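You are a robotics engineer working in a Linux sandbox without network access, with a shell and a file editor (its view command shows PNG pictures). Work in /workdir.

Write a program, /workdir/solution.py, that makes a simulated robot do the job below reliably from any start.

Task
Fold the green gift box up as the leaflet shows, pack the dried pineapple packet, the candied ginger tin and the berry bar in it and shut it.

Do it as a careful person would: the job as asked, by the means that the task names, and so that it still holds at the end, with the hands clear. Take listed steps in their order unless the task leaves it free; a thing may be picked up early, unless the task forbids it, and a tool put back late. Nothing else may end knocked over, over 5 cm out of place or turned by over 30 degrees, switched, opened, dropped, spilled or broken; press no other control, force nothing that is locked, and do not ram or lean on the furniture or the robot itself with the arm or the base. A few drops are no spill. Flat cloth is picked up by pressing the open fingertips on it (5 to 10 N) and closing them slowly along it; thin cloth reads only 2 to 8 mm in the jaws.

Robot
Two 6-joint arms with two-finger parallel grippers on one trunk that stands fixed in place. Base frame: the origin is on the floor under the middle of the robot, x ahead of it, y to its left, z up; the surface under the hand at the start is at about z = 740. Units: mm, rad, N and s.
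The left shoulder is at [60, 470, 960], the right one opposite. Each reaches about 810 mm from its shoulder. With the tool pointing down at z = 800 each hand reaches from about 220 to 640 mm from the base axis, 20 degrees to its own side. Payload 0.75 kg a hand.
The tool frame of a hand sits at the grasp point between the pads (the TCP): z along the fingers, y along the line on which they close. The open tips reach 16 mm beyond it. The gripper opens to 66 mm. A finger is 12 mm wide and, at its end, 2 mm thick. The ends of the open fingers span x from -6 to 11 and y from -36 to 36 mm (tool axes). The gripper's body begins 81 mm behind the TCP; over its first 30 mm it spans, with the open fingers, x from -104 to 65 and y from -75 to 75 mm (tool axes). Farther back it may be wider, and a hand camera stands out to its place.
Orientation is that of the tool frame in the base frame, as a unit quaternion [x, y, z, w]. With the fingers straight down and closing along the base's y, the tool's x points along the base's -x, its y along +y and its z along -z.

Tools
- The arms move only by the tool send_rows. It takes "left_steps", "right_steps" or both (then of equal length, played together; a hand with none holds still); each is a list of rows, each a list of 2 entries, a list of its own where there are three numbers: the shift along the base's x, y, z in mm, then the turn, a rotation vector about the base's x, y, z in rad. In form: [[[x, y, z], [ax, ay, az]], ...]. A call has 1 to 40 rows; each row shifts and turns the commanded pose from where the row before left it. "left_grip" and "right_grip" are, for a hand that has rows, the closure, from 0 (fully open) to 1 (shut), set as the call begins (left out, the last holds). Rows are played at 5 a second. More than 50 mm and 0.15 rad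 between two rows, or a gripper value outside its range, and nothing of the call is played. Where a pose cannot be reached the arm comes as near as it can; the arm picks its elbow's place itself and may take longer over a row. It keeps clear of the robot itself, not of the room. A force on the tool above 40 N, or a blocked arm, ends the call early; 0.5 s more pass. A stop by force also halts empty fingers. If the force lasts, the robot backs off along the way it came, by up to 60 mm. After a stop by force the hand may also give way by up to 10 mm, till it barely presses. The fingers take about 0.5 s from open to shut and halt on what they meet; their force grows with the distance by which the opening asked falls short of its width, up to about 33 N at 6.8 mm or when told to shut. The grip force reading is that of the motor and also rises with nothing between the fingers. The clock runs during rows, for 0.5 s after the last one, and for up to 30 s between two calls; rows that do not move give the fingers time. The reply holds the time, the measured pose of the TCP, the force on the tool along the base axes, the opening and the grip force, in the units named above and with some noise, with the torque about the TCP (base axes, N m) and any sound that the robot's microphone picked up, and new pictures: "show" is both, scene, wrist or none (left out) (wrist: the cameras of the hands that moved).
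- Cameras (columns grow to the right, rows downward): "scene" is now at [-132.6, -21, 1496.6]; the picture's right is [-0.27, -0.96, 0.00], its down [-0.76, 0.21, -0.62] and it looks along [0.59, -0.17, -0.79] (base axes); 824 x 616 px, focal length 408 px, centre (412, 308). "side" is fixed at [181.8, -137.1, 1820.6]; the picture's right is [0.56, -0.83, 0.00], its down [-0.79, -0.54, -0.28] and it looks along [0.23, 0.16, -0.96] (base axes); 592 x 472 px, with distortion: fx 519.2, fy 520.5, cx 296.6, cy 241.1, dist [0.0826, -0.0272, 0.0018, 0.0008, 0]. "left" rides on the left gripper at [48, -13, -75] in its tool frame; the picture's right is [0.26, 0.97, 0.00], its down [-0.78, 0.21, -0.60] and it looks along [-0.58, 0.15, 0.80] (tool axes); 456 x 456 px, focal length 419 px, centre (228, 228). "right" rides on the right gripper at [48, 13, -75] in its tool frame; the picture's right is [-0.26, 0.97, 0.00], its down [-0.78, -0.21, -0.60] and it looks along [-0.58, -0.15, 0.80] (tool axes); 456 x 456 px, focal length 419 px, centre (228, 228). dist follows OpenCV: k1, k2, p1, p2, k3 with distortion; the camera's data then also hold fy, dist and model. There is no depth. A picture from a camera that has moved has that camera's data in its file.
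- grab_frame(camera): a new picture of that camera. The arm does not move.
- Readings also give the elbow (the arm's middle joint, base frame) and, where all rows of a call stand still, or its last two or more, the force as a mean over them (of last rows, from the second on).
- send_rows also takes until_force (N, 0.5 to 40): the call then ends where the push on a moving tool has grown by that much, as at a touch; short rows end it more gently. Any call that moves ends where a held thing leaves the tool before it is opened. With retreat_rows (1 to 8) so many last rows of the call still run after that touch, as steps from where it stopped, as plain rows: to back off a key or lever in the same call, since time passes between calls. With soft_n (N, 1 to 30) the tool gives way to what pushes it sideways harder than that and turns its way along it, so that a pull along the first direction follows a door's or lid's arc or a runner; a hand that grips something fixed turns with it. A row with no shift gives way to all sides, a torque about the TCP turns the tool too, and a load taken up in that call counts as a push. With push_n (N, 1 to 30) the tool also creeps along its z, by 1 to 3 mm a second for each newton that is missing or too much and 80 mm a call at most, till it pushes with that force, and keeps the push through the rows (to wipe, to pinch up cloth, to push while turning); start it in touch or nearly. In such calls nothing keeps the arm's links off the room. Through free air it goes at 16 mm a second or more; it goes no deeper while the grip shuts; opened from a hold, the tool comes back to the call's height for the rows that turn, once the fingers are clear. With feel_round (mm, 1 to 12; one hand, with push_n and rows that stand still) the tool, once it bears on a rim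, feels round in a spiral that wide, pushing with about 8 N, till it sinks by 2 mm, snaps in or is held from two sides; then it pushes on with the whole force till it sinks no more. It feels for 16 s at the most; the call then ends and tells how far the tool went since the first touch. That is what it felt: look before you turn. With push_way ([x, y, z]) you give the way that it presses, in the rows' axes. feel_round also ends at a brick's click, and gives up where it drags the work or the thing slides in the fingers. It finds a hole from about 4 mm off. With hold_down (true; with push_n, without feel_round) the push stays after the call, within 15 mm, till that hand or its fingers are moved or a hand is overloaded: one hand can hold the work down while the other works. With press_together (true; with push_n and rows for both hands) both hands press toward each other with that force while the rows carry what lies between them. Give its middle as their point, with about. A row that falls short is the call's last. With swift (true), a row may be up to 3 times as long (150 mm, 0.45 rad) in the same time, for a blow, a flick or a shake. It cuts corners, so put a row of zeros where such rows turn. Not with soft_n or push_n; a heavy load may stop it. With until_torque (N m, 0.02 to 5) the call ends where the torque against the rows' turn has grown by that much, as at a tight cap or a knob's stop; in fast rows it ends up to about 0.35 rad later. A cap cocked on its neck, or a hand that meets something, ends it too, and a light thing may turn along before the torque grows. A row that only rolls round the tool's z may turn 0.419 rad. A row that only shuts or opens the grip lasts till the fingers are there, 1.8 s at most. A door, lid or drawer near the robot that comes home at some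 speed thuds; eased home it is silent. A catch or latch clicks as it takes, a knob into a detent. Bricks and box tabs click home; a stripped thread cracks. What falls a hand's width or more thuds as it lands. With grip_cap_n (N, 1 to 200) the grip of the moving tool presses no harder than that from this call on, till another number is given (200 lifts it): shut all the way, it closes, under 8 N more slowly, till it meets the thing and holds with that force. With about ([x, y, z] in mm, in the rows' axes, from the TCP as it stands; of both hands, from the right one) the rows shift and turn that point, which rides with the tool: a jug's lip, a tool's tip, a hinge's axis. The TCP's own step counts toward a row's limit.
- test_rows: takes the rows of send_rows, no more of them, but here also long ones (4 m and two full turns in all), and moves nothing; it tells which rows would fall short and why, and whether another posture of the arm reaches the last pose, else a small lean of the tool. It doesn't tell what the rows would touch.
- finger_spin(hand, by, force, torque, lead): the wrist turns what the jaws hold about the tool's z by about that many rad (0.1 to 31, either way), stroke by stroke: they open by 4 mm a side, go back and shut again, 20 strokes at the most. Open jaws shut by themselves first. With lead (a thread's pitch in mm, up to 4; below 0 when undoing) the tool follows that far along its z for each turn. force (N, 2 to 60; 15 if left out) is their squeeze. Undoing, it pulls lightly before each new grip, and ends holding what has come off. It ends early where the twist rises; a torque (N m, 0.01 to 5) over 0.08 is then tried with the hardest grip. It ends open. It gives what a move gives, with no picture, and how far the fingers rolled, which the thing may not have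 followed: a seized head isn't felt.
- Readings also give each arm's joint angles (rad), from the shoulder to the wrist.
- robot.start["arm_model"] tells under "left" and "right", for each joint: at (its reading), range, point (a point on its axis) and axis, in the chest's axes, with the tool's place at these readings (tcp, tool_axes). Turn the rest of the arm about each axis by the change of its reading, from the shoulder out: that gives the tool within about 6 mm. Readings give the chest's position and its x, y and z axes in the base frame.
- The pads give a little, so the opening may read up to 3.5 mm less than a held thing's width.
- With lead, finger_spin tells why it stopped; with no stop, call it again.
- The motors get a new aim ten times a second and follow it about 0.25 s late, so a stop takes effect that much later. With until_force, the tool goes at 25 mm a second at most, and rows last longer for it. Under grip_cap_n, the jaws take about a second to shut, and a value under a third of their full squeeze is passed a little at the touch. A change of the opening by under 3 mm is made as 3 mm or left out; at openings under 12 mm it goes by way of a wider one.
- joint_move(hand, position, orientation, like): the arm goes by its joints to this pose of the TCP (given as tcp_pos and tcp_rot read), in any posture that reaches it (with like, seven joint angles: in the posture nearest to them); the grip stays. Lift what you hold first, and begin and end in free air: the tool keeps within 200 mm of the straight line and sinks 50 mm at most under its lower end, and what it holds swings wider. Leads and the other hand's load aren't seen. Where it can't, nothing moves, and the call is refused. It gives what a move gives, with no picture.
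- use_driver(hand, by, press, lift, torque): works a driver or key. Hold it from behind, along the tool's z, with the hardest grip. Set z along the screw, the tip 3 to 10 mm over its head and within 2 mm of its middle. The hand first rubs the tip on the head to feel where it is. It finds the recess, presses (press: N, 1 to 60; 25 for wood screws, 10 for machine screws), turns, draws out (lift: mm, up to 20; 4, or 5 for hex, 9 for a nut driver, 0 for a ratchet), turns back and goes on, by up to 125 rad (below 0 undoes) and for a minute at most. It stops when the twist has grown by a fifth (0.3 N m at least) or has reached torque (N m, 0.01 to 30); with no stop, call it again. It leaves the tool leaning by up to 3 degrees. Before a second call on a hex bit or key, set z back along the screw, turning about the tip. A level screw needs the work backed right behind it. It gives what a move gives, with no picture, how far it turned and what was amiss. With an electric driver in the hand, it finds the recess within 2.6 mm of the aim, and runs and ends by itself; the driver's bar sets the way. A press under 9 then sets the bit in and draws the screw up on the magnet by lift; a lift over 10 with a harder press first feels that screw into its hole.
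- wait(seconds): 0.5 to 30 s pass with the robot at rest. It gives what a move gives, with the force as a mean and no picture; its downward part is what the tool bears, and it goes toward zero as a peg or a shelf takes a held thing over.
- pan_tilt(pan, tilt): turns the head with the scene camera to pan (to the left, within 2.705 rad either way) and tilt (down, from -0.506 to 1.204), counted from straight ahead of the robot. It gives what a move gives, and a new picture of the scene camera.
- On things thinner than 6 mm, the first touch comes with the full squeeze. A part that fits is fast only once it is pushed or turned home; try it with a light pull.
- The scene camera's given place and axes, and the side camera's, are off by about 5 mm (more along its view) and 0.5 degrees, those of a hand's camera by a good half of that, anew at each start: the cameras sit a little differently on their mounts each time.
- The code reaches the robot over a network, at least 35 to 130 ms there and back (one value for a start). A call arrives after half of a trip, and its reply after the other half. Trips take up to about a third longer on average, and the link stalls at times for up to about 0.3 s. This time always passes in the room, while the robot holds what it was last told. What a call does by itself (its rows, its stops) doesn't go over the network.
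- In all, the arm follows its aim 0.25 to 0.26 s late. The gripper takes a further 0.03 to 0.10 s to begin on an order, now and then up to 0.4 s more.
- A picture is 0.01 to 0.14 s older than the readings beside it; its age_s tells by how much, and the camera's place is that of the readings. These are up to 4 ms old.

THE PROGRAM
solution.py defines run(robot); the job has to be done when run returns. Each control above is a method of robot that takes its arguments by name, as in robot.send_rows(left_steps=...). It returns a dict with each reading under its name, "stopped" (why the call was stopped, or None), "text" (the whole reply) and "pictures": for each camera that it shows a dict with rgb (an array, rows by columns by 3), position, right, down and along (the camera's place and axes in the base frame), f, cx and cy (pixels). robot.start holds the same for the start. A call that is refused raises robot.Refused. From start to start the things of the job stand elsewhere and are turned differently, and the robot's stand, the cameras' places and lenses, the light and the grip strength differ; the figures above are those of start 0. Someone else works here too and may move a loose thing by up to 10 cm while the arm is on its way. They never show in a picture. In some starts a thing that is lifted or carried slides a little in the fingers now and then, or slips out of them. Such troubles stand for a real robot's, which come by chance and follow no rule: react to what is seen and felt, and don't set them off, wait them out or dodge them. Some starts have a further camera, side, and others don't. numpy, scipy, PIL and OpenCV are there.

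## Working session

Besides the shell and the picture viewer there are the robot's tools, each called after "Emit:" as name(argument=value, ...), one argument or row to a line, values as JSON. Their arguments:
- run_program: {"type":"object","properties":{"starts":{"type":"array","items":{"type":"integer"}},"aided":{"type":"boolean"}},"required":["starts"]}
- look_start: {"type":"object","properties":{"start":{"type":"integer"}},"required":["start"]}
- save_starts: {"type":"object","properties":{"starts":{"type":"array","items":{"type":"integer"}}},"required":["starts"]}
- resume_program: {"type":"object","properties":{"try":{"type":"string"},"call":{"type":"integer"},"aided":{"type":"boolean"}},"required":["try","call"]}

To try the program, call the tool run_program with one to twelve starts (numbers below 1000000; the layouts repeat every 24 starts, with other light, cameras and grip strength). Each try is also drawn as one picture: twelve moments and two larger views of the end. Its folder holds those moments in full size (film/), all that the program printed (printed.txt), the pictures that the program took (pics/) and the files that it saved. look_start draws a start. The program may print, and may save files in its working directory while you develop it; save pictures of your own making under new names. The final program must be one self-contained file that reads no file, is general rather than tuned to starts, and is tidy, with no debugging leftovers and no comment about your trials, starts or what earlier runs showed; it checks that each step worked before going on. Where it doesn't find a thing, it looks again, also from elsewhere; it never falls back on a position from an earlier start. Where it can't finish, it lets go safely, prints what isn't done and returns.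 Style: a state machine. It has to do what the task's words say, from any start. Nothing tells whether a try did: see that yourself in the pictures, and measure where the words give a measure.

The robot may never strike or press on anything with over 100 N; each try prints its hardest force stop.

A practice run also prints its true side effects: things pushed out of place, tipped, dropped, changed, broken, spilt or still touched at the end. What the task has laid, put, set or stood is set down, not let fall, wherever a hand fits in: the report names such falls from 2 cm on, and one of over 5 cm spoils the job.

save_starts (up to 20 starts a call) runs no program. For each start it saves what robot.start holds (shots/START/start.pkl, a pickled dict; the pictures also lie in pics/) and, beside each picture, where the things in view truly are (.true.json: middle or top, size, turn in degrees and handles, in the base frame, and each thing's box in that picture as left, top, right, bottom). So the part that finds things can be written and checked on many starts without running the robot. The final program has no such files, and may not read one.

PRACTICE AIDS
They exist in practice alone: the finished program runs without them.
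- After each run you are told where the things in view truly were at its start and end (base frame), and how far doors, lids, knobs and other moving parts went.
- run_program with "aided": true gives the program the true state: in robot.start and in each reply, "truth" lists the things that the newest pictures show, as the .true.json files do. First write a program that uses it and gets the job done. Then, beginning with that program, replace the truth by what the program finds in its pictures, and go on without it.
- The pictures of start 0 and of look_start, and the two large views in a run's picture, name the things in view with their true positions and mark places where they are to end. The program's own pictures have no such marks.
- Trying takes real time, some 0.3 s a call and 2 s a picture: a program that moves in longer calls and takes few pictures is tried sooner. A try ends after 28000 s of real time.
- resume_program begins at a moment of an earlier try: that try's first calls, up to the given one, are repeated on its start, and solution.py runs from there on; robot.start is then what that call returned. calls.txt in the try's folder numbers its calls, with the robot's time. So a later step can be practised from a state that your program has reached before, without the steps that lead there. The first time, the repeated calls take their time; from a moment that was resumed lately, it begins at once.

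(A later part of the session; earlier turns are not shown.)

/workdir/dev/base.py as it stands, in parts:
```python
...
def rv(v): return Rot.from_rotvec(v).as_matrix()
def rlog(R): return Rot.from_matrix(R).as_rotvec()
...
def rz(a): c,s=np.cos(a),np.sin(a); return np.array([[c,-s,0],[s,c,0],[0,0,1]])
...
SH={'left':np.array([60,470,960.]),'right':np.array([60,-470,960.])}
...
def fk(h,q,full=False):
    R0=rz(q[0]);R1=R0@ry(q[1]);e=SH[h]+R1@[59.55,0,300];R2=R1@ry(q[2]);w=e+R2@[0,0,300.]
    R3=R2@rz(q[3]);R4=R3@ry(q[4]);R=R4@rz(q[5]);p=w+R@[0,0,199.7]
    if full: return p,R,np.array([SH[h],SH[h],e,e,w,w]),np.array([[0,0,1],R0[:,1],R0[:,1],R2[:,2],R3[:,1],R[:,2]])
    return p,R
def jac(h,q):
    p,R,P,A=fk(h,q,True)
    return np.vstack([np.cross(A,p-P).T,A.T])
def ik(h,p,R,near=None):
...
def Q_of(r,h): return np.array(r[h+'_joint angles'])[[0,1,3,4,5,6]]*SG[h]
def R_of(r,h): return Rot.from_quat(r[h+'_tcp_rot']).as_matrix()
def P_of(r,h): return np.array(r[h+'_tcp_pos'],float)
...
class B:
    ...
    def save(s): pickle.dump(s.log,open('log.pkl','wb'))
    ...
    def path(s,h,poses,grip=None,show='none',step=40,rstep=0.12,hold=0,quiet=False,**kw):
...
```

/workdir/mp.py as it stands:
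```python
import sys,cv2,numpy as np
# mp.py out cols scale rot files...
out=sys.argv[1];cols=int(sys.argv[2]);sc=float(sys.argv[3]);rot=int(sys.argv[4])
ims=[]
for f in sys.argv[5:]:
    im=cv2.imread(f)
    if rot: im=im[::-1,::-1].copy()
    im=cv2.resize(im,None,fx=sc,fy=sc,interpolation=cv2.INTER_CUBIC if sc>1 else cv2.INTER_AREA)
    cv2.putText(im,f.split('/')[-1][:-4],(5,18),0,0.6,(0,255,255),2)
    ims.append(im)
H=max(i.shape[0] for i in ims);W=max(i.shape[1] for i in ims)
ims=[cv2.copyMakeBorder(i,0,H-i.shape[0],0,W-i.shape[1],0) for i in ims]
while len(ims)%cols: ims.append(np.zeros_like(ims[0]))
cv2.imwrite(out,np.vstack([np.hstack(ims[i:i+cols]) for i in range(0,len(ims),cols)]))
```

```bash
cd /workdir; ls runs; D=$(ls -d runs/* | tail -1); cut -c1-200 $D/printed.txt | head -30; python3 mp.py v/a.png 6 0.55 0 $(ls $D/pics/*_right.png | tail -24)
```

```text
003_start0
004_start0
005_start3
005_start7
left go [ 300.  420. 1050.] err [-1.3 -1.6  3.1] [-0.46  0.46  0.23] None [2.6, -0.4, 1.5] 66.1 2.2 
right go [ 300. -420. 1050.] err [2.5 1.7 2.9] [ 0.46 -0.23  0.  ] None [2.8, 0.9, 0.1] 66.1 4.4 
right go [370.53 -35.68 850.52] err [-2.53 -2.72 -1.22] [-0.86 -0.43  0.61] None [-2.9, -5.9, -0.3] 66.1 7.7 
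right go [304.1  -98.65 916.32] err [-0.1  -0.55 -6.42] [-1.08  0.06 -0.44] None [2.0, 3.5, -1.2] 66.1 10.0 
right go [336.42 -37.61 912.71] err [-1.02 -5.79  0.79] [-0.76 -0.36 -0.21] None [-1.1, -3.4, 0.0] 66.1 11.6 
right go [ 300.65 -100.48 1003.68] err [-0.95 -0.72 -6.28] [-0.68  0.48 -0.59] None [-0.9, -1.0, -2.0] 66.1 14.0 
right go [ 435.98 -206.76  864.93] err [-1.48 -4.14  1.97] [-0.01  1.42 -0.47] None [-2.8, -0.6, 1.0] 66.1 17.2 
right go [ 325.02 -228.54  826.14] err [-1.52 -3.36 -0.94] [-0.05  1.48 -0.12] None [2.8, 1.5, -1.7] 66.1 19.6 
right go [ 478.7  -288.53  828.17] err [-4.7  -2.27  0.63] [0.08 1.63 0.03] None [-2.6, 0.3, 1.5] 66.1 21.8 
right go [ 331.68 -317.4   959.99] err [ 3.02 -1.9   0.01] [ 0.16  1.93 -0.16] None [2.2, 2.1, -1.2] 66.1 23.7 
right go [ 475.77 -348.26  954.27] err [-1.17 -2.64  0.63] [-0.03  1.93 -0.55] None [-4.2, -1.0, -1.2] 66.1 25.9 
right go [ 342.58 -206.26  896.36] err [0.42 0.26 3.54] [ 0.96  0.48 -0.18] None [-0.3, 0.7, 1.3] 66.1 28.1 
right go [ 488.47 -165.53  832.53] err [-3.87 -4.07  0.07] [-1.11  2.06 -0.17] None [-4.3, -3.5, 0.6] 66.1 30.9 
right go [ 366.75 -174.1   856.3 ] err [-2.05 -3.3  -5.4 ] [-0.6   2.19  0.01] None [3.0, 2.9, -1.6] 66.1 32.9 
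right go [ 451.63 -210.42  863.78] err [-4.33 -3.28  0.52] [-0.15  1.69 -0.35] None [-3.9, -3.4, -0.3] 66.1 34.6 
right go [ 479.99 -267.56  954.88] err [ -2.79  -3.84 -10.58] [-1.24  3.16 -0.38] None [-0.1, 0.1, -2.4] 66.1 36.4 
right go [ 356.07 -214.89  847.87] err [-3.87 -2.51 -1.37] [-0.01  1.78  0.26] None [2.9, 1.9, -0.1] 66.1 39.8 
right go [ 423.22 -143.83  847.47] err [-2.92 -3.67  2.13] [0.33 0.24 0.14] None [-3.3, -3.6, 0.3] 66.1 42.6 
right go [ 281.16 -187.35  918.99] err [ 1.44 -2.85  1.11] [-0.15  0.3  -0.09] None [1.8, 2.7, 0.4] 66.1 44.6 
right go [ 298.24 -259.2   879.16] err [-1.34 -1.3   2.34] [-0.01  1.42  0.31] None [2.4, 2.7, -1.0] 66.1 47.4 
right go [356.11 -52.83 880.47] err [ 0.39 -4.97  0.13] [-0.21  0.06 -0.57] None [-3.8, -3.6, -0.1] 66.1 50.5 
right go [ 337.06 -280.78  873.  ] err [ 0.44 -0.32  1.7 ] [ 0.29  1.94 -0.22] None [3.2, 2.5, -1.0] 66.1 53.5 
right go [361.81 -91.45 905.2 ] err [-0.41 -3.85  1.7 ] [-0.28 -0.53  0.04] None [-3.8, -2.9, -0.4] 66.1 57.1 
right go [ 322.97 -152.02  898.23] err [ 2.13 -0.78 -2.53] [-0.19  0.37 -0.23] None [2.9, 2.0, -1.7] 66.1 59.1 
right go [ 345.04 -169.54  945.26] err [-0.84 -0.76  2.74] [-0.13 -0.14 -0.35] None [-3.9, -2.4, 0.4] 66.1 61.3 
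right go [ 406.24 -178.06  942.44] err [-0.54 -1.64 -3.64] [-0.16  1.27 -0.44] None [-0.5, 0.2, 0.2] 66.1 63.5 
right go [ 300. -420. 1050.] err [1.9 1.9 4.7] [0.69 0.34 0.23] None [2.5, 0.4, 2.5] 66.1 66.3 
left go [340.13 -60.41 979.07] err [-3.93  3.01 -6.17] [ 0.7  -0.09  0.71] None [-1.9, 2.6, -0.1] 66.1 69.8 
left go [389.63 -28.36 846.05] err [-2.73  2.56 -4.65] [0.21 0.62 0.47] None [-1.5, 2.1, 0.8] 66.1 72.0 
left go [293.04 -43.47 940.7 ] err [ -4.74   2.47 -18.6 ] [1.5  1.04 0.18] None [-0.1, -0.9, -2.5] 66.1 73.8 
```

View /workdir/v/a.png

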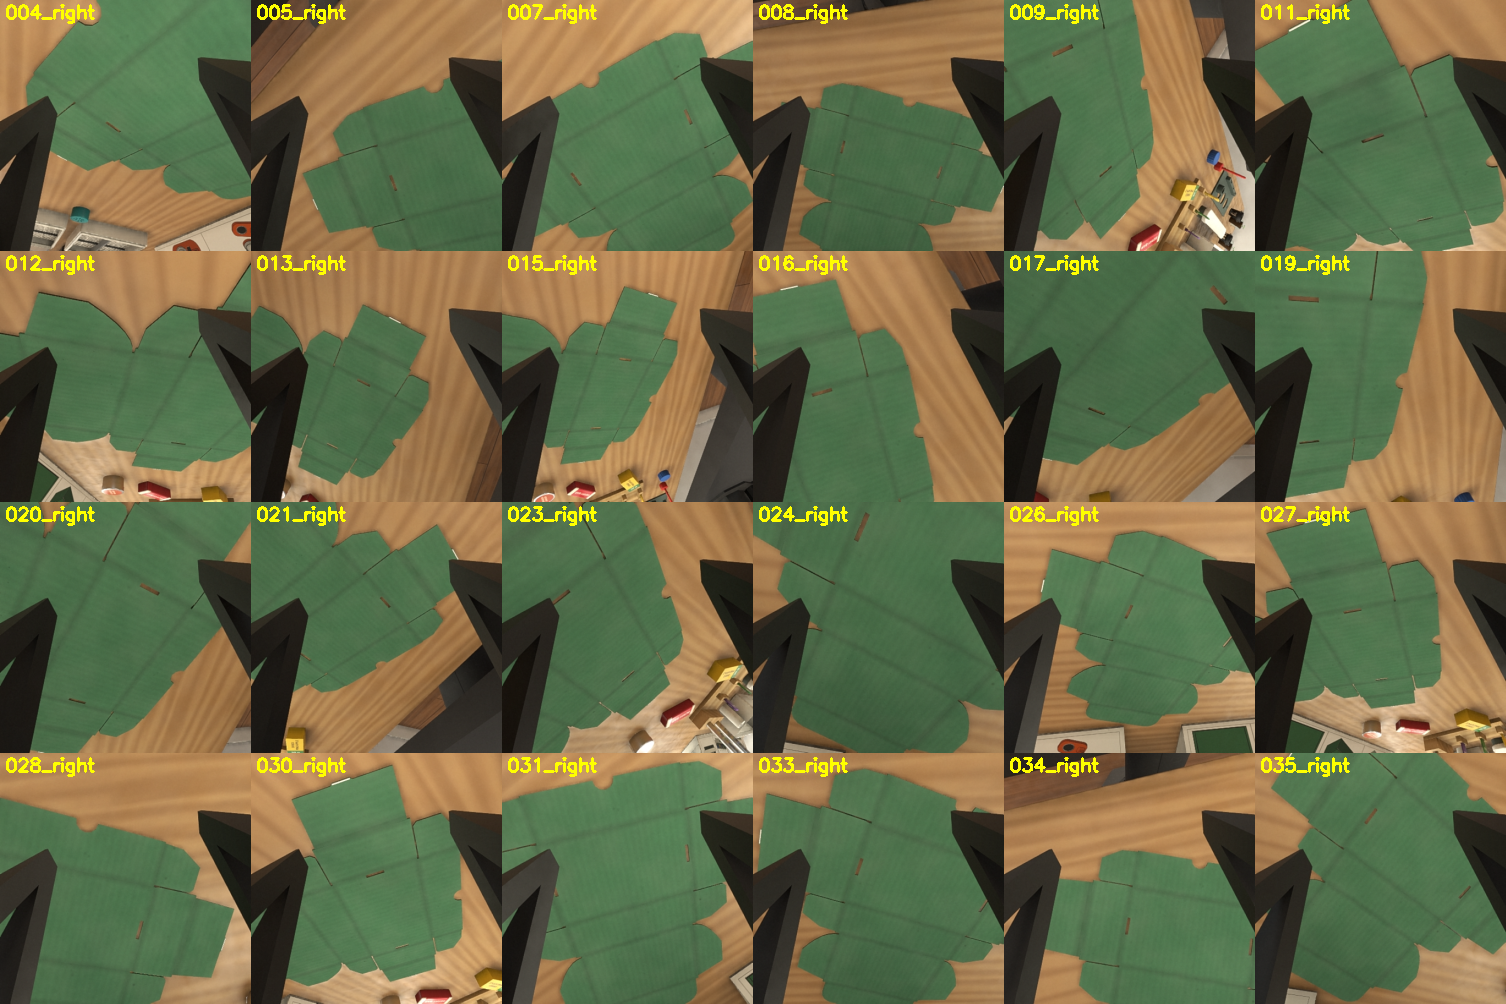

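```bash
cd /workdir; cat > an1.py <<'E'
import sys; sys.path.insert(0,'dev')
from base import *
for run in ('005_start3','005_start7'):
  L=pickle.load(open(f'runs/{run}/log.pkl','rb'))
  for h in SH:
    print(run,h);qp=None;E=[];S=[]
    for e in L[1:]:
        if e.get('h')!=h: continue
        r=e['r'];q=Q_of(r,h);qc=ik(h,*e['cmd'][h])
        p,R=fk(h,q)
        if qp is not None:
            E.append(np.degrees(q-qc));S.append(np.sign(qc-qp))
            if run.endswith('7') and h=='left' and len(E)<14: print(np.degrees(q-qc),np.sign(qc-qp),p-P_of(r,h))
        qp=q
    E=np.array(E);S=np.array(S)
    for j in range(6): print(j,'pos %.2f±%.2f  neg %.2f±%.2f'%(E[S[:,j]>0,j].mean(),E[S[:,j]>0,j].std(),E[S[:,j]<0,j].mean(),E[S[:,j]<0,j].std()))
E
python3 an1.py
```

```text
005_start3 left
0 pos -0.08±0.30  neg 0.02±0.25
1 pos -0.17±0.53  neg 1.27±0.79
2 pos -0.09±0.56  neg 0.73±1.18
3 pos -0.42±0.67  neg 0.08±0.59
4 pos -0.04±0.91  neg 0.17±0.61
5 pos -0.19±0.34  neg -0.32±0.66
005_start3 right
0 pos -0.42±0.36  neg -0.32±0.21
1 pos -0.31±0.68  neg 0.98±0.70
2 pos -1.03±0.81  neg 0.11±1.02
3 pos 0.60±0.50  neg 1.91±2.84
4 pos 0.93±1.02  neg 1.65±0.95
5 pos -1.29±3.34  neg -0.33±0.76
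005_start7 left
[-0.41 -0.73  2.    0.66 -1.29 -0.73] [-1.  1. -1. -1. -1. -1.] [0.22 0.31 0.63]
[ 0.04 -0.18  1.21 -0.77 -0.45  0.38] [ 1.  1.  1. -1.  1.  1.] [0.21 0.05 0.81]
[-0.28  1.11  1.36 -0.2  -0.78 -0.09] [-1. -1.  1.  1.  1. -1.] [0.17 0.32 0.14]
[ 0.45  0.69 -1.23 -1.21  1.31  0.49] [-1.  1. -1.  1.  1.  1.] [-0.04  0.07  0.32]
[ 0.01  1.08  0.88 -0.72 -0.35  0.43] [ 1. -1.  1. -1. -1. -1.] [-0.27 -0.41  0.53]
[-0.12 -1.66  4.47 -0.37 -2.35  0.81] [-1.  1. -1.  1.  1. -1.] [-0.31  0.34 -0.84]
[-0.33 -0.11  0.85  0.69 -0.01 -0.45] [-1.  1. -1.  1.  1. -1.] [-0.53 -0.19  0.82]
[-0.25  0.61  2.2   0.54 -1.12 -0.62] [ 1. -1.  1. -1.  1.  1.] [-0.07  0.25 -0.6 ]
[ 0.44 -0.04  0.57 -1.02  0.57  0.37] [ 1.  1. -1. -1. -1.  1.] [ 0.45 -0.01  0.7 ]
[ 0.54  2.09 -1.02 -0.64  0.97  0.04] [ 1. -1.  1. -1.  1.  1.] [ 0.42 -0.06 -0.1 ]
[ 0.41  1.35  0.32 -0.33  0.12  0.34] [-1. -1.  1. -1. -1. -1.] [ 0.4   0.36 -0.66]
[-0.16  0.79  0.69  0.76 -0.47 -0.89] [-1. -1.  1.  1. -1. -1.] [-0.42  0.   -0.08]
[ 0.21 -0.77  2.36 -0.85 -0.84  0.01] [ 1.  1. -1. -1.  1.  1.] [-0.22 -0.2  -0.05]
0 pos 0.20±0.21  neg 0.08±0.31
1 pos -0.30±0.91  neg 1.19±0.61
2 pos 0.44±0.91  neg 1.29±2.09
3 pos -0.56±0.74  neg -0.45±0.50
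4 pos 0.02±1.07  neg -0.18±1.12
5 pos 0.19±0.46  neg 0.07±0.48
005_start7 right
0 pos -0.41±0.45  neg -0.32±0.31
1 pos -0.20±0.65  neg 0.54±0.59
2 pos -0.60±0.51  neg 0.41±0.92
3 pos 0.31±0.55  neg 0.64±0.87
4 pos 0.45±0.95  neg 1.24±0.90
5 pos -0.69±0.86  neg -0.26±0.79
```

```bash
cd /workdir; cat > dev/flat.py <<'E'
from base import *
from scipy.optimize import least_squares
from scipy.spatial import cKDTree
from scipy.ndimage import map_coordinates
def arc(c,r,a0,a1,n=8): return [(c[0]+r*np.cos(a),c[1]+r*np.sin(a)) for a in np.radians(np.linspace(a0,a1,n))]
HALF=arc((0,-101),11,90,0,6)+[(83,-101),(83,-99),(108,-99),(127,-87),(127,-55),(125,-52),(135.6,-51),(135.6,-48),(189,-47),(189,47),(135.6,48),(135.6,51),(125,52),(127,55),(127,87),(108,99),(83,101),(77,102),(90,107),(105,122),(116,145),(116,185),(77,196),(77,201),(72,201)]+arc((54,225),18,0,90)+[(0,243)]
import os,json
if os.path.exists('/workdir/dev/half.json'): HALF=json.load(open('/workdir/dev/half.json'))
def outline(half=None):
    H=np.array(half if half is not None else HALF,float)
    return np.vstack([H,(H*[-1,1])[::-1][1:-1]])
def dense(P,step=1.0):
    out=[];nr=[]
    for a,b in zip(P,np.roll(P,-1,0)):
        L=np.linalg.norm(b-a)
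        if L<1e-6: continue
        n=max(1,int(L/step));t=(np.arange(n)+.5)/n
        out.append(a+(b-a)*t[:,None]);d=(b-a)/L;nr.append(np.tile([d[1],-d[0]],(n,1)))
    return np.vstack(out),np.vstack(nr)
def greenness(rgb):
    f=cv2.GaussianBlur(rgb.astype(np.float32),(0,0),0.8)
    return (f[...,1]-f[...,0])/(f[...,1]+f[...,0]+20),f
def border_points(rgb):
    g,f=greenness(rgb)
    green=(g>0.09).astype(np.uint8);wood=((g<-0.05)&(f[...,0]>70)).astype(np.uint8)
    green=cv2.morphologyEx(green,cv2.MORPH_OPEN,np.ones((3,3)))
    n,lab,st,_=cv2.connectedComponentsWithStats(green)
    keep=np.zeros(n,bool);keep[1:]=st[1:,4]>0.15*st[1:,4].max();green=keep[lab].astype(np.uint8)
    wood=cv2.morphologyEx(wood,cv2.MORPH_OPEN,np.ones((3,3)))
    cs,_=cv2.findContours(green,cv2.RETR_EXTERNAL,cv2.CHAIN_APPROX_NONE)
    P=np.vstack([c[:,0] for c in cs]);near=cv2.dilate(wood,np.ones((9,9)))
    P=P[(near[P[:,1],P[:,0]]>0)&(P.min(1)>2)&(P[:,0]<rgb.shape[1]-3)&(P[:,1]<rgb.shape[0]-3)].astype(float)
    gx=cv2.Sobel(g,-1,1,0,ksize=5);gy=cv2.Sobel(g,-1,0,1,ksize=5)
    N=-np.c_[gx[P[:,1].astype(int),P[:,0].astype(int)],gy[P[:,1].astype(int),P[:,0].astype(int)]];N/=np.linalg.norm(N,axis=1)[:,None]+1e-9
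    ts=np.arange(-4,4.01,.25);S=P[:,None]+N[:,None]*ts[None,:,None]
    d=f[...,1]-f[...,0]
    v=map_coordinates(d,[S[...,1],S[...,0]],order=1);mid=(v[:,0]+v[:,-1])/2
    k=np.argmax(v<mid[:,None],1).clip(1);i=np.arange(len(P))
    t=ts[k-1]+.25*(v[i,k-1]-mid)/(v[i,k-1]-v[i,k]+1e-9)
    ok=(v[:,0]>8)&(v[:,-1]<-8)
    return (P+N*t.clip(-4,4)[:,None])[ok]+0.5
def camRT(p): return np.array(p['position'],float),Rot.from_matrix(np.c_[p['right'],p['down'],p['along']]).as_matrix()
def back(p,c,R,uv,z):
    d=np.c_[(uv[:,0]-p['cx'])/p['f'],(uv[:,1]-p['cy'])/p['f'],np.ones(len(uv))]@R.T
    t=(z-c[2])/d[:,2]
    return c[:2]+d[:,:2]*t[:,None],t
def fit(p,c,R,uv,M,Nn,tree,z=1.5):
    # c,R camera in box frame
    x=np.zeros(6);best=None
    def pose(x): return c+x[:3],rv(x[3:]/300)@R
    for sc in (30,20,10,10,5,5,3,2,1,1,.5,.5,.5):
        P,t=back(p,*pose(x),uv,z);_,i=tree.query(P)
        def res(x):
            P,t=back(p,*pose(x),uv,z);e=P-M[i]
            r=(e*Nn[i]).sum(1)*(250/t.clip(100))
            if sc>=10: r=np.r_[r,0.3*(e[:,0]*Nn[i,1]-e[:,1]*Nn[i,0])]
            return np.r_[r,x*min(sc,10)*0.15*np.array([1,1,1,.5,.5,.5])]
        s=least_squares(res,x,loss='cauchy',f_scale=sc,max_nfev=10);x=s.x
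    P,t=back(p,*pose(x),uv,z);d,i=tree.query(P)
    cov=np.linalg.inv(s.jac.T@s.jac)
    return pose(x),((P-M[i])*Nn[i]).sum(1),np.sqrt(np.diag(cov))
def box_truth(run_log):
    T={}
    for e in run_log:
        for t in e['r'].get('truth',[]): T.setdefault(t['name'],t)
    # refine from all part centres
    loc={'green gift box':(0,0),'green gift box back wall':(0,76),'green gift box front wall':(0,-76),'green gift box lid':(0,151),'green gift box tuck flap':(0,222),
    'green gift box left inner wall':(-165.2,0),'green gift box right inner wall':(165.2,0),'green gift box left outer wall':(-110.7,0),'green gift box right outer wall':(110.7,0),'green gift box left wall top':(-138.3,0),'green gift box right wall top':(138.3,0)}
    A=np.array([loc[k] for k in loc if k in T],float);Bq=np.array([T[k]['centre'][:2] for k in loc if k in T])
    a=A-A.mean(0);b=Bq-Bq.mean(0);th=np.arctan2((a[:,0]*b[:,1]-a[:,1]*b[:,0]).sum(),(a*b).sum())
    return np.r_[Bq.mean(0)-rz(th)[:2,:2]@A.mean(0),740.],rz(th)
E
cat > an2.py <<'E'
import sys; sys.path.insert(0,'dev')
from flat import *
M,Nn=dense(outline(),0.5);tree=cKDTree(M)
out=[]
S=3;W=420*S;Hh=390*S
acc=np.zeros((Hh,W,3));wt=np.zeros((Hh,W));pts=[]
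X,Y=np.meshgrid((np.arange(W)+.5)/S-210,260-(np.arange(Hh)+.5)/S)
for run in sys.argv[1:]:
  L=pickle.load(open(f'runs/{run}/log.pkl','rb'))
  o,Rb=box_truth(L)
  for k,e in enumerate(L[1:]):
    r=e['r'];h=e.get('h')
    if not h or h not in r.get('pictures',{}): continue
    p=r['pictures'][h];c,R=camRT(p);uv=border_points(p['rgb'])
    if len(uv)<200: continue
    (c1,R1),res,sd=fit(p,Rb.T@(c-o),Rb.T@R,uv[::2],M,Nn,tree)
    cw,Rw=o+Rb@c1,Rb@R1
    good=np.mean(abs(res)<1.5)
    out.append(dict(run=run,h=h,k=k,c=c,R=R,cw=cw,Rw=Rw,sd=sd,good=good,q=Q_of(r,h),p=P_of(r,h),Rt=R_of(r,h),cmd=e['cmd'][h]))
    if good>0.6 and sd.max()<3:
        Pc=(np.dstack([X,Y,np.full(X.shape,1.5)])-c1)@R1
        u=(Pc[...,0]/Pc[...,2]*p['f']+p['cx']-.5).astype(np.float32);v=(Pc[...,1]/Pc[...,2]*p['f']+p['cy']-.5).astype(np.float32)
        im=cv2.remap(p['rgb'],u,v,cv2.INTER_CUBIC).astype(float)
        m=cv2.erode((p['rgb'].max(2)>75).astype(np.uint8),np.ones((1,1)));m=cv2.erode(cv2.morphologyEx(m,cv2.MORPH_CLOSE,np.ones((9,9))),np.ones((7,7)))
        w=cv2.remap(m.astype(np.float32),u,v,cv2.INTER_LINEAR)*(Pc[...,2]>0)*(c1[2]/np.linalg.norm(Pc,axis=2))**4/np.linalg.norm(Pc,axis=2)**4*1e9
        acc+=im*w[...,None];wt+=w
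        P,t=back(p,c1,R1,uv,1.5);pts.append(np.c_[P,t])
print(len(out),np.round([o['good'] for o in out],2))
pickle.dump(out,open('v/fits.pkl','wb'));np.save('v/pts.npy',np.vstack(pts))
im=(acc/(wt[...,None]+1e-9)).clip(0,255).astype(np.uint8)[...,::-1].copy()
np.save('v/mosaic.npy',im)
im=cv2.convertScaleAbs(im,alpha=1.4)
for x in range(-200,201,20): cv2.line(im,((x+210)*S,0),((x+210)*S,12),(0,0,0));cv2.putText(im,str(x),((x+210)*S-12,24),0,.4,(0,0,0))
for y in range(-120,260,20): cv2.line(im,(0,(260-y)*S),(12,(260-y)*S),(0,0,0));cv2.putText(im,str(y),(14,(260-y)*S+4),0,.4,(0,0,0))
O=outline();cv2.polylines(im,[np.int32(np.c_[(O[:,0]+210)*S-.5,(260-O[:,1])*S-.5]*16)],True,(255,0,255),1,cv2.LINE_AA,4)
cv2.imwrite('v/a.png',im)
E
time python3 an2.py 005_start3 005_start7
```

```text
96 [0.71 0.8  0.73 0.83 0.69 0.7  0.85 0.73 0.82 0.72 0.83 0.77 0.85 0.9  0.82 0.82 0.8  0.77 0.78 0.88 0.82 0.79 0.84 0.82 0.76 0.77 0.76 0.84 0.73 0.81 0.82
 0.76 0.82 0.85 0.72 0.72 0.77 0.85 0.79 0.78 0.84 0.75 0.82 0.94 0.76 0.79 0.91 0.86 0.84 0.85 0.77 0.78 0.86 0.77 0.71 0.81 0.8  0.91 0.91 0.92 0.83 0.82
 0.76 0.86 0.72 0.76 0.91 0.79 0.77 0.78 0.87 0.77 0.7  0.67 0.72 0.79 0.77 0.8  0.9  0.85 0.87 0.7  0.68 0.8  0.8  0.81 0.99 0.77 0.75 0.76 0.77 0.79 0.83
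 0.76 0.71 0.87]
real	0m21.028s
user	0m19.468s
sys	0m2.275s
```

View /workdir/v/a.png

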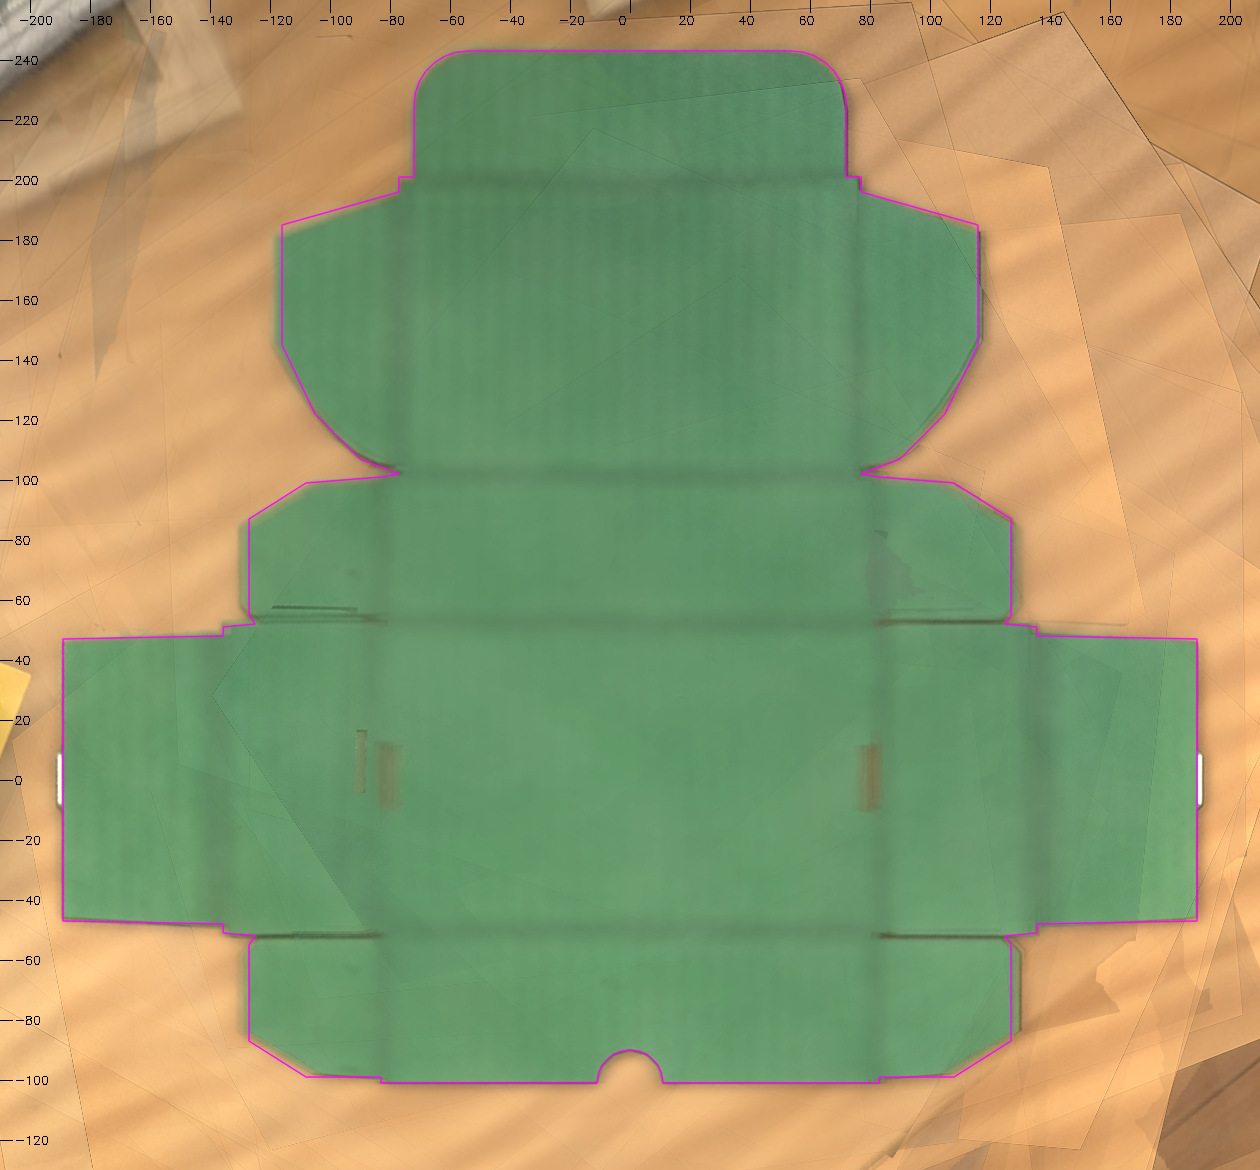

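```bash
cd /workdir; cat > an3.py <<'E'
import sys; sys.path.insert(0,'dev')
import flat
from flat import *
import scipy.sparse as sp, scipy.sparse.linalg as spl
H=np.array(arc((0,-101),11,90,0,6)+[(83,-101),(83,-99),(110,-99),(129.5,-85),(129.5,-56),(126,-52.5),(135.6,-51),(135.6,-48),(189,-47),(189,47),(135.6,48),(135.6,51),(126,52.5),(129.5,56),(129.5,85),(110,99),(83,99),(83,101),(77,102),(90,108),(100,117),(110,132),(117.5,147),(117.5,182),(77,196),(77,201),(72,201)]+arc((54,225),18,0,90,5)+[(0,243)],float)
H0=H.copy();n=len(H)
V=[];Ls={}
for o in pickle.load(open('v/fits.pkl','rb')):
    if o['run'] not in Ls: Ls[o['run']]=pickle.load(open(f"runs/{o['run']}/log.pkl",'rb'))
    L=Ls[o['run']];p=L[1+o['k']]['r']['pictures'][o['h']];ob,Rb=box_truth(L)
    if o['sd'].max()>4: continue
    V.append(dict(p=p,uv=border_points(p['rgb'])[::2],c=Rb.T@(o['cw']-ob),R=Rb.T@o['Rw']))
for it in range(14):
    sc=max(.3,2*.7**it)
    seg=np.concatenate([np.c_[np.full(200,i),np.linspace(0,1,200)] for i in range(n-1)]);si=seg[:,0].astype(int)
    M=H[si]+(H[si+1]-H[si])*seg[:,1:];tree=cKDTree(M);D=H[1:]-H[:-1];Nn=np.c_[D[:,1],-D[:,0]]/np.linalg.norm(D,axis=1)[:,None]
    A=np.zeros((2*n+6*len(V),)*2);g=np.zeros(len(A));rs=[]
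    for k,v in enumerate(V):
        P,t=back(v['p'],v['c'],v['R'],v['uv'],1.5);sg=np.c_[np.sign(P[:,0]),np.ones(len(P))];_,i=tree.query(P*sg)
        nn=Nn[si[i]];r=((P*sg-M[i])*nn).sum(1);J=np.zeros((len(P),2*n+6))
        for a in range(6):
            x=np.zeros(6);x[a]=.01
            J[:,2*n+a]=((back(v['p'],v['c']+x[:3],rv(x[3:]/300)@v['R'],v['uv'],1.5)[0]-P)*sg*nn).sum(1)/.01
        ar=np.arange(len(P))
        for a in range(2): J[ar,2*si[i]+a]-=nn[:,a]*(1-seg[i,1]);J[ar,2*si[i]+2+a]-=nn[:,a]*seg[i,1]
        w=(250/t)**2/(1+(r/sc)**2)*(np.linalg.norm(P*sg-M[i],axis=1)<4);idx=np.r_[:2*n,2*n+6*k:2*n+6*k+6]
        A[np.ix_(idx,idx)]+=J.T@(J*w[:,None]);g[idx]+=J.T@(w*r);rs.append(r)
    W=np.full((n,2),.3);W[0,0]=W[-1,0]=1e6;W[14:16,0]=1e5;W[5:7,1]=1e4
    A[np.arange(2*n),np.arange(2*n)]+=W.ravel();g[:2*n]+=(W*(H-H0)).ravel();A+=np.eye(len(A))*1e-2
    d=-np.linalg.solve(A,g);H+=d[:2*n].reshape(n,2)
    for k,v in enumerate(V): x=d[2*n+6*k:][:6];v['c']=v['c']+x[:3];v['R']=rv(x[3:]/300)@v['R']
print(np.median(abs(np.concatenate(rs))));print(np.round(H,1).tolist());json.dump(H.tolist(),open('dev/half.json','w'))
E
python3 an3.py; python3 an2.py 005_start3 005_start7
```

```text
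0.07282425941065035
[[-0.0, -90.2], [3.9, -91.1], [5.9, -92.0], [9.3, -95.4], [10.2, -98.4], [11.2, -101.0], [82.7, -101.0], [84.8, -99.5], [105.4, -98.0], [130.3, -83.6], [130.2, -57.5], [125.2, -52.1], [135.5, -52.0], [136.8, -49.0], [189.0, -45.9], [189.0, 45.7], [136.6, 48.7], [135.2, 51.7], [125.0, 51.8], [130.2, 57.3], [130.2, 83.4], [105.3, 97.8], [82.5, 99.3], [84.7, 100.3], [77.1, 101.8], [90.6, 107.1], [100.6, 115.8], [111.2, 130.4], [119.2, 145.2], [119.2, 181.2], [78.5, 195.5], [77.1, 199.9], [73.4, 201.1], [73.2, 224.3], [71.4, 231.8], [66.9, 238.4], [60.6, 242.9], [52.9, 245.0], [0.0, 245.1]]
96 [1.   1.   1.   1.   1.   1.   1.   1.   1.   1.   1.   1.   1.   1.   0.95 1.   1.   1.   1.   1.   1.   1.   1.   1.   1.   1.   1.   1.   1.   1.   1.
 0.96 1.   1.   0.98 1.   1.   1.   1.   1.   1.   1.   1.   1.   1.   0.95 1.   1.   1.   1.   1.   1.   0.98 1.   1.   1.   1.   1.   1.   1.   1.   1.
 0.9  1.   1.   1.   1.   1.   0.98 1.   1.   1.   1.   0.97 1.   1.   1.   0.94 1.   1.   1.   1.   1.   0.99 1.   0.96 1.   1.   1.   1.   0.98 1.   1.
 1.   1.   1.  ]
```

View /workdir/v/a.png

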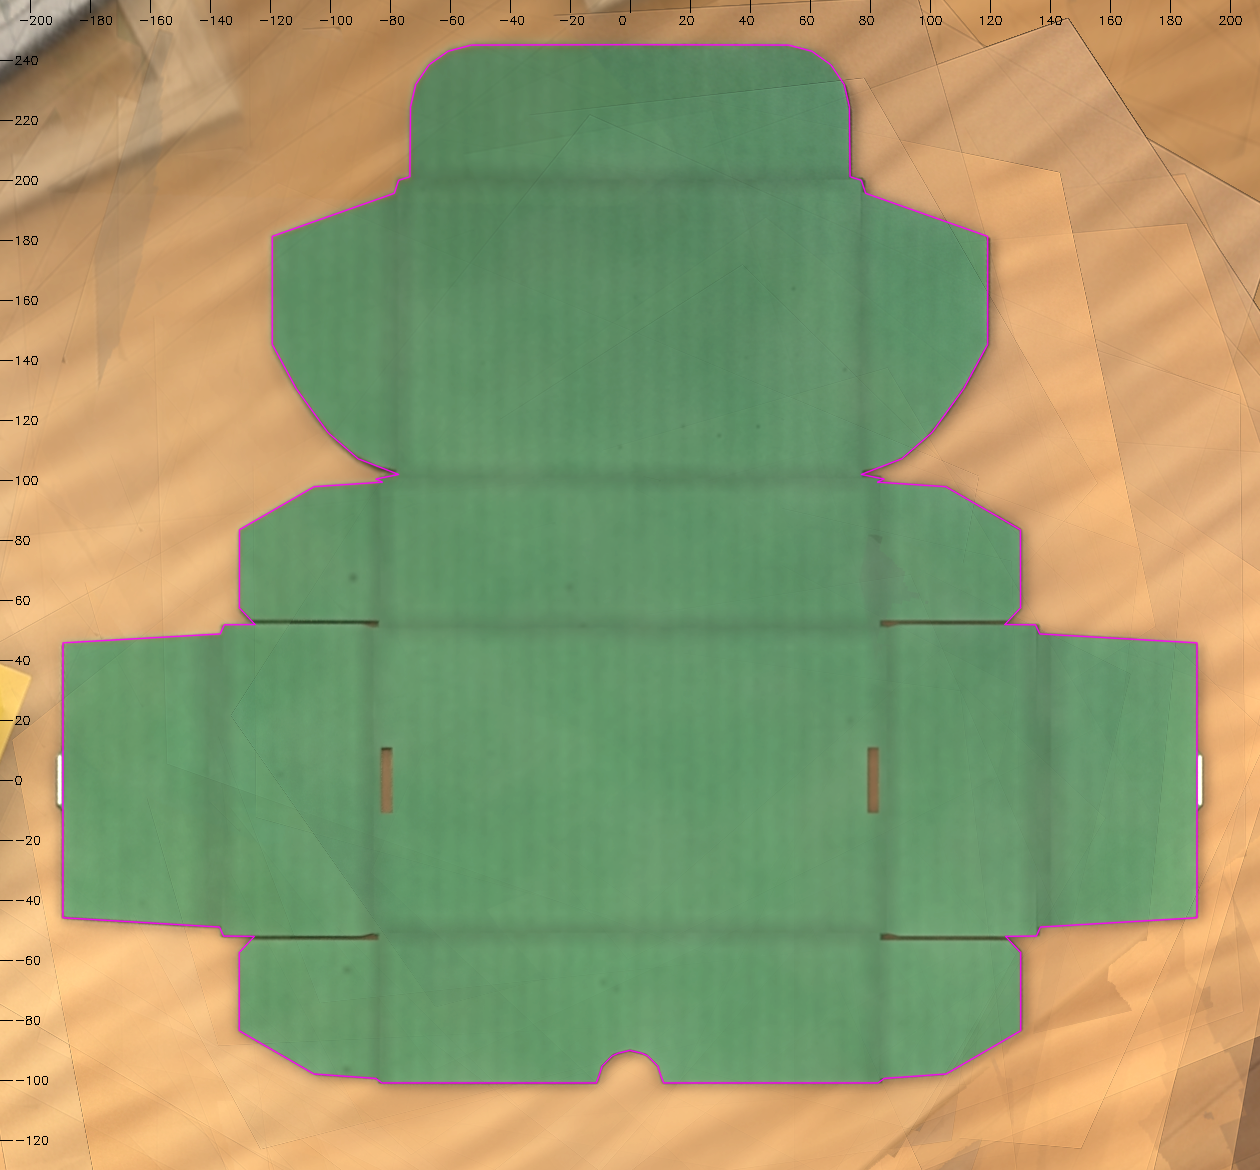

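```bash
cd /workdir; cat > an4.py <<'E'
import sys; sys.path.insert(0,'dev')
from flat import *
F=pickle.load(open('v/fits.pkl','rb'))
o=F[0];print(o['Rt'].T@(o['c']-o['p']),'\n',np.round(o['Rt'].T@o['R'],4).tolist())
def grav(h,q):
    p,R,P,A=fk(h,q,True)
    cs=[(1,0.8,(P[1]+P[2])/2+ (P[2]-P[1])*0.2),(2,0.73,P[2]+(P[4]-P[2])*.6),(4,0.115,P[4]+R[:,2]*40),(5,0.65,P[4]+R[:,2]*120-R[:,0]*20)]
    t=np.zeros(6)
    for j,m,c in cs:
        for i in range(j+1): t[i]+=np.cross(c-P[i],[0,0,-9.81*m])@A[i]/1000
    return t
for run in sorted({o['run'] for o in F}):
  for h in SH:
    G=[o for o in F if o['run']==run and o['h']==h and o['sd'].max()<1.5]
    ct=np.mean([o['Rt'].T@(o['c']-o['p']) for o in G],0);Rc=Rot.from_matrix([o['Rt'].T@o['R'] for o in G]).mean().as_matrix()
    print(run,h,len(G))
    for o in G:
        Rt=o['Rw']@Rc.T;pt=o['cw']-Rt@ct;o['dq']=ik(h,pt,Rt)-ik(h,o['p'],o['Rt']);o['g']=grav(h,o['q'])
        if run.endswith('3') and h=='right': print(pt-o['p'],np.degrees(rlog(Rt@o['Rt'].T)),np.degrees(o['dq']),o['g'][1:])
    def model(x,o,mode):
        g=o['g'];dq=x[:6]/57.3
        if mode>=1: dq=dq+np.r_[0,x[12:17]]*g/57.3
        if mode>=2: dq=dq+np.r_[0,0,0,x[17:20]]*np.tanh(g/.05)/57.3
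        if mode>=3: dq=dq+x[20:26]*np.tanh((ik(h,*o['cmd'])-o['q']-x[26:32]/57.3)*57.3/.3)/57.3
        p,R=fk(h,ik(h,o['p'],o['Rt'])+dq);Rw=R@Rc@rv(x[9:12]/57.3);cw=p+R@(ct+x[6:9])
        return np.r_[(cw+Rw@[0,0,100])-(o['cw']+o['Rw']@[0,0,100]),rlog(Rw@o['Rw'].T)*57.3*2]
    for mode in (0,1,2,3):
        s=least_squares(lambda x:np.r_[np.concatenate([model(x,o,mode) for o in G]),x*.2],np.zeros(32),loss='soft_l1')
        r=s.fun[:-32].reshape(-1,6);print(mode,'rms',np.sqrt((r**2).mean(0)),s.x[:[12,17,20,26][mode]])
E
python3 an4.py
```

```text
[ 47.35  12.33 -74.69] 
 [[-0.2552, -0.7768, -0.5757], [0.9669, -0.2047, -0.1524], [0.0005, -0.5955, 0.8033]]
005_start3 left 19
0 rms [0.64 0.39 0.73 0.4  0.43 0.22] [-1.69  0.59 -1.37  4.42  1.34 -0.62  3.71  0.6  -2.39  0.27  1.16 -1.5 ]
1 rms [0.57 0.4  0.71 0.36 0.4  0.18] [-1.69  0.8  -0.67  4.47  1.44 -0.63  3.77  0.51 -2.19  0.22  1.06 -1.5  -0.02 -0.23  0.08  0.52  2.21]
2 rms [0.57 0.4  0.7  0.37 0.39 0.16] [-1.68  0.79 -0.73  4.46  1.44 -0.62  3.78  0.52 -2.15  0.23  1.06 -1.48 -0.02 -0.22  0.27  0.7   0.15 -0.05 -0.04  0.21]
3 rms [0.54 0.4  0.5  0.38 0.37 0.17] [-1.67  0.64 -0.24  2.26  1.48 -0.57  3.83  0.61 -2.26  0.16  1.14 -1.47 -0.01 -0.36  0.22  0.57  0.12 -0.04  0.    0.22 -0.02 -0.17  0.05  2.12 -0.04  0.03]
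005_start3 right 19
[ 0.14  3.08 -2.51] [-1.83 -3.22 -2.24] [ 1.39 -0.23  0.65 -2.54 -1.46  3.95] [ 7.42  3.43 -0.04 -0.1   0.01]
[-0.91  4.93 -1.4 ] [-0.71 -3.19 -2.14] [ 1.37  0.21 -0.1  -2.74 -0.96  3.99] [ 8.82  3.54  0.06  0.03 -0.01]
[-0.7   3.01 -0.88] [-1.76 -2.72 -1.99] [ 1.31 -0.41  0.91 -2.35 -1.31  3.98] [ 7.94  3.39 -0.04 -0.08  0.01]
[-1.66  3.6  -2.3 ] [-1.8  -3.86 -2.  ] [ 1.25 -0.36  0.85 -2.13 -1.4   3.99] [ 8.71  3.2  -0.08 -0.33  0.04]
[-3.84  1.48 -4.72] [-3.52 -1.53 -1.3 ] [ 1.47 -0.56  0.93 -2.41 -1.68  3.82] [ 7.57  3.01 -0.4  -0.24  0.07]
[-1.52  3.3  -1.27] [-0.67 -1.52 -1.21] [ 1.57 -0.19  0.56 -2.56 -1.4   4.01] [ 4.99  3.35 -0.13  0.24 -0.01]
[-1.31  5.32 -0.82] [-0.07 -2.1  -0.64] [ 1.6   0.13  0.16 -2.85 -1.21  4.25] [ 5.82  2.8   0.02  0.17 -0.01]
[-2.68  4.08 -0.97] [-0.78 -1.25 -0.86] [ 1.34 -0.27  0.74 -2.31 -1.32  3.56] [ 6.72  3.03 -0.13  0.17 -0.01]
[1.36 4.26 1.3 ] [ 0.26 -2.62 -1.04] [ 1.43 -0.02  0.25 -2.34 -0.84  3.83] [ 4.21  3.39  0.14  0.07 -0.03]
[-6.38  9.77 -0.58] [ 1.43 -0.21  0.66] [ 1.26  0.15  0.32 -3.53 -0.95  4.73] [ 5.99  2.76  0.06  0.15 -0.07]
[-1.66  1.07 -1.48] [-3.11 -1.7  -2.12] [ 1.27 -0.63  1.04 -2.3  -1.13  3.9 ] [ 7.22  3.25 -0.21 -0.24  0.04]
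[-1.11  2.81 -0.74] [-1.4  -2.82 -1.77] [ 1.28 -0.39  0.87 -2.33 -1.27  3.95] [ 8.03  3.25 -0.07 -0.12  0.02]
[-1.07  2.07 -0.41] [-1.58 -2.12 -2.03] [ 1.26 -0.33  0.73 -2.36 -0.86  3.8 ] [ 7.26  3.42 -0.07 -0.07  0.01]
[-4.01  1.27 -4.28] [-2.31 -1.01 -0.95] [ 1.51 -0.26  0.57 -2.25 -1.62  3.59] [ 6.43  2.85 -0.33 -0.08  0.06]
[ 0.56  4.71 -1.79] [-1.43 -3.6  -1.72] [ 1.41  0.23 -0.08 -2.92 -1.04  3.99] [ 8.71  3.37  0.1  -0.08 -0.02]
[-1.49  3.89 -4.7 ] [-2.45 -2.4  -2.1 ] [ 1.43  0.44 -0.71 -3.08 -0.68  4.12] [ 8.85  3.5  -0.22  0.    0.03]
[-0.86  2.94 -1.52] [-0.94 -1.93 -1.12] [ 1.62 -0.12  0.43 -2.56 -1.37  4.15] [ 5.11  3.02 -0.1   0.13  0.01]
[-0.51  3.81 -2.67] [-1.48 -1.97 -1.92] [ 1.44  0.34 -0.4  -3.35 -0.84  4.4 ] [ 7.5   3.54 -0.07  0.17  0.03]
[ 0.8   3.91 -1.9 ] [-1.08 -3.04 -1.62] [ 1.49  0.27 -0.17 -3.09 -0.99  4.23] [ 7.01  3.32  0.03  0.03 -0.  ]
0 rms [0.28 0.31 0.24 0.18 0.28 0.13] [ 1.23  0.02  0.05 -2.68 -0.63  3.16 -0.7   2.55  1.18 -0.44 -0.3   0.56]
1 rms [0.26 0.32 0.22 0.19 0.26 0.12] [ 1.23 -0.12  0.12 -2.67 -0.61  3.16 -0.8   2.53  1.5  -0.43 -0.28  0.56  0.01 -0.02  0.25  0.16  0.21]
2 rms [0.26 0.31 0.22 0.2  0.26 0.12] [ 1.22 -0.12  0.13 -2.67 -0.61  3.16 -0.8   2.53  1.51 -0.43 -0.29  0.56  0.01 -0.02  0.24  0.29 -0.2   0.   -0.02  0.05]
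3 rms [0.26 0.29 0.2  0.2  0.26 0.12] [ 1.24 -0.12  0.22 -1.41 -0.55  1.94 -0.75  2.1   1.62 -0.44  0.08  0.11  0.01 -0.04  0.27  0.29 -0.19  0.01 -0.02  0.05 -0.02  0.01 -0.02  1.28  0.06  1.8 ]
005_start7 left 21
0 rms [0.66 1.01 0.65 0.5  0.48 0.3 ] [ 1.2  -0.59  0.77 -3.93 -0.84  0.23  6.82 -1.01 -4.95 -0.32 -0.19  0.14]
1 rms [0.64 0.8  0.48 0.45 0.54 0.24] [ 1.19 -1.4   0.69 -4.03 -0.73  0.3   6.32 -0.77 -3.86 -0.31 -0.06  0.09  0.07  0.09  0.52 -0.78 -1.9 ]
2 rms [0.58 0.81 0.46 0.44 0.56 0.24] [ 1.2  -1.41  0.68 -4.04 -0.82  0.3   6.27 -0.76 -3.79 -0.32 -0.06  0.09  0.07  0.1   0.87 -1.09 -0.04 -0.08  0.17 -0.18]
3 rms [0.58 0.67 0.41 0.43 0.53 0.24] [ 1.24 -1.38  0.25 -4.02 -0.64  0.33  6.69 -0.68 -3.87 -0.33 -0.16 -0.06  0.07  0.18  1.04 -0.61 -0.23 -0.12  0.16 -0.17  0.14 -0.05  0.05  0.21  0.22  0.14]
005_start7 right 18
0 rms [0.55 0.84 0.33 0.3  0.31 0.15] [-2.16 -0.18  0.16  4.68  0.93 -1.6  -0.05 -0.81  0.28 -0.02  0.45 -0.76]
1 rms [0.39 0.74 0.27 0.45 0.18 0.21] [-2.14  0.03  0.36  4.64  0.84 -1.64  0.16 -0.84 -0.44  0.02  0.4  -0.75 -0.02 -0.06 -1.   -0.06  0.34]
2 rms [0.35 0.74 0.28 0.45 0.19 0.21] [-2.14  0.04  0.34  4.63  0.83 -1.64  0.17 -0.83 -0.48  0.02  0.4  -0.75 -0.02 -0.05 -0.79  0.17  0.38 -0.06 -0.05 -0.01]
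3 rms [0.37 0.53 0.24 0.41 0.19 0.26] [-2.22  0.06  0.48  2.4   0.48 -1.57 -0.01 -0.76 -0.58  0.04  0.39 -0.79 -0.02 -0.09 -0.84  0.2   0.22 -0.02 -0.07 -0.04 -0.12  0.01 -0.   -2.28 -0.34 -0.16]
```

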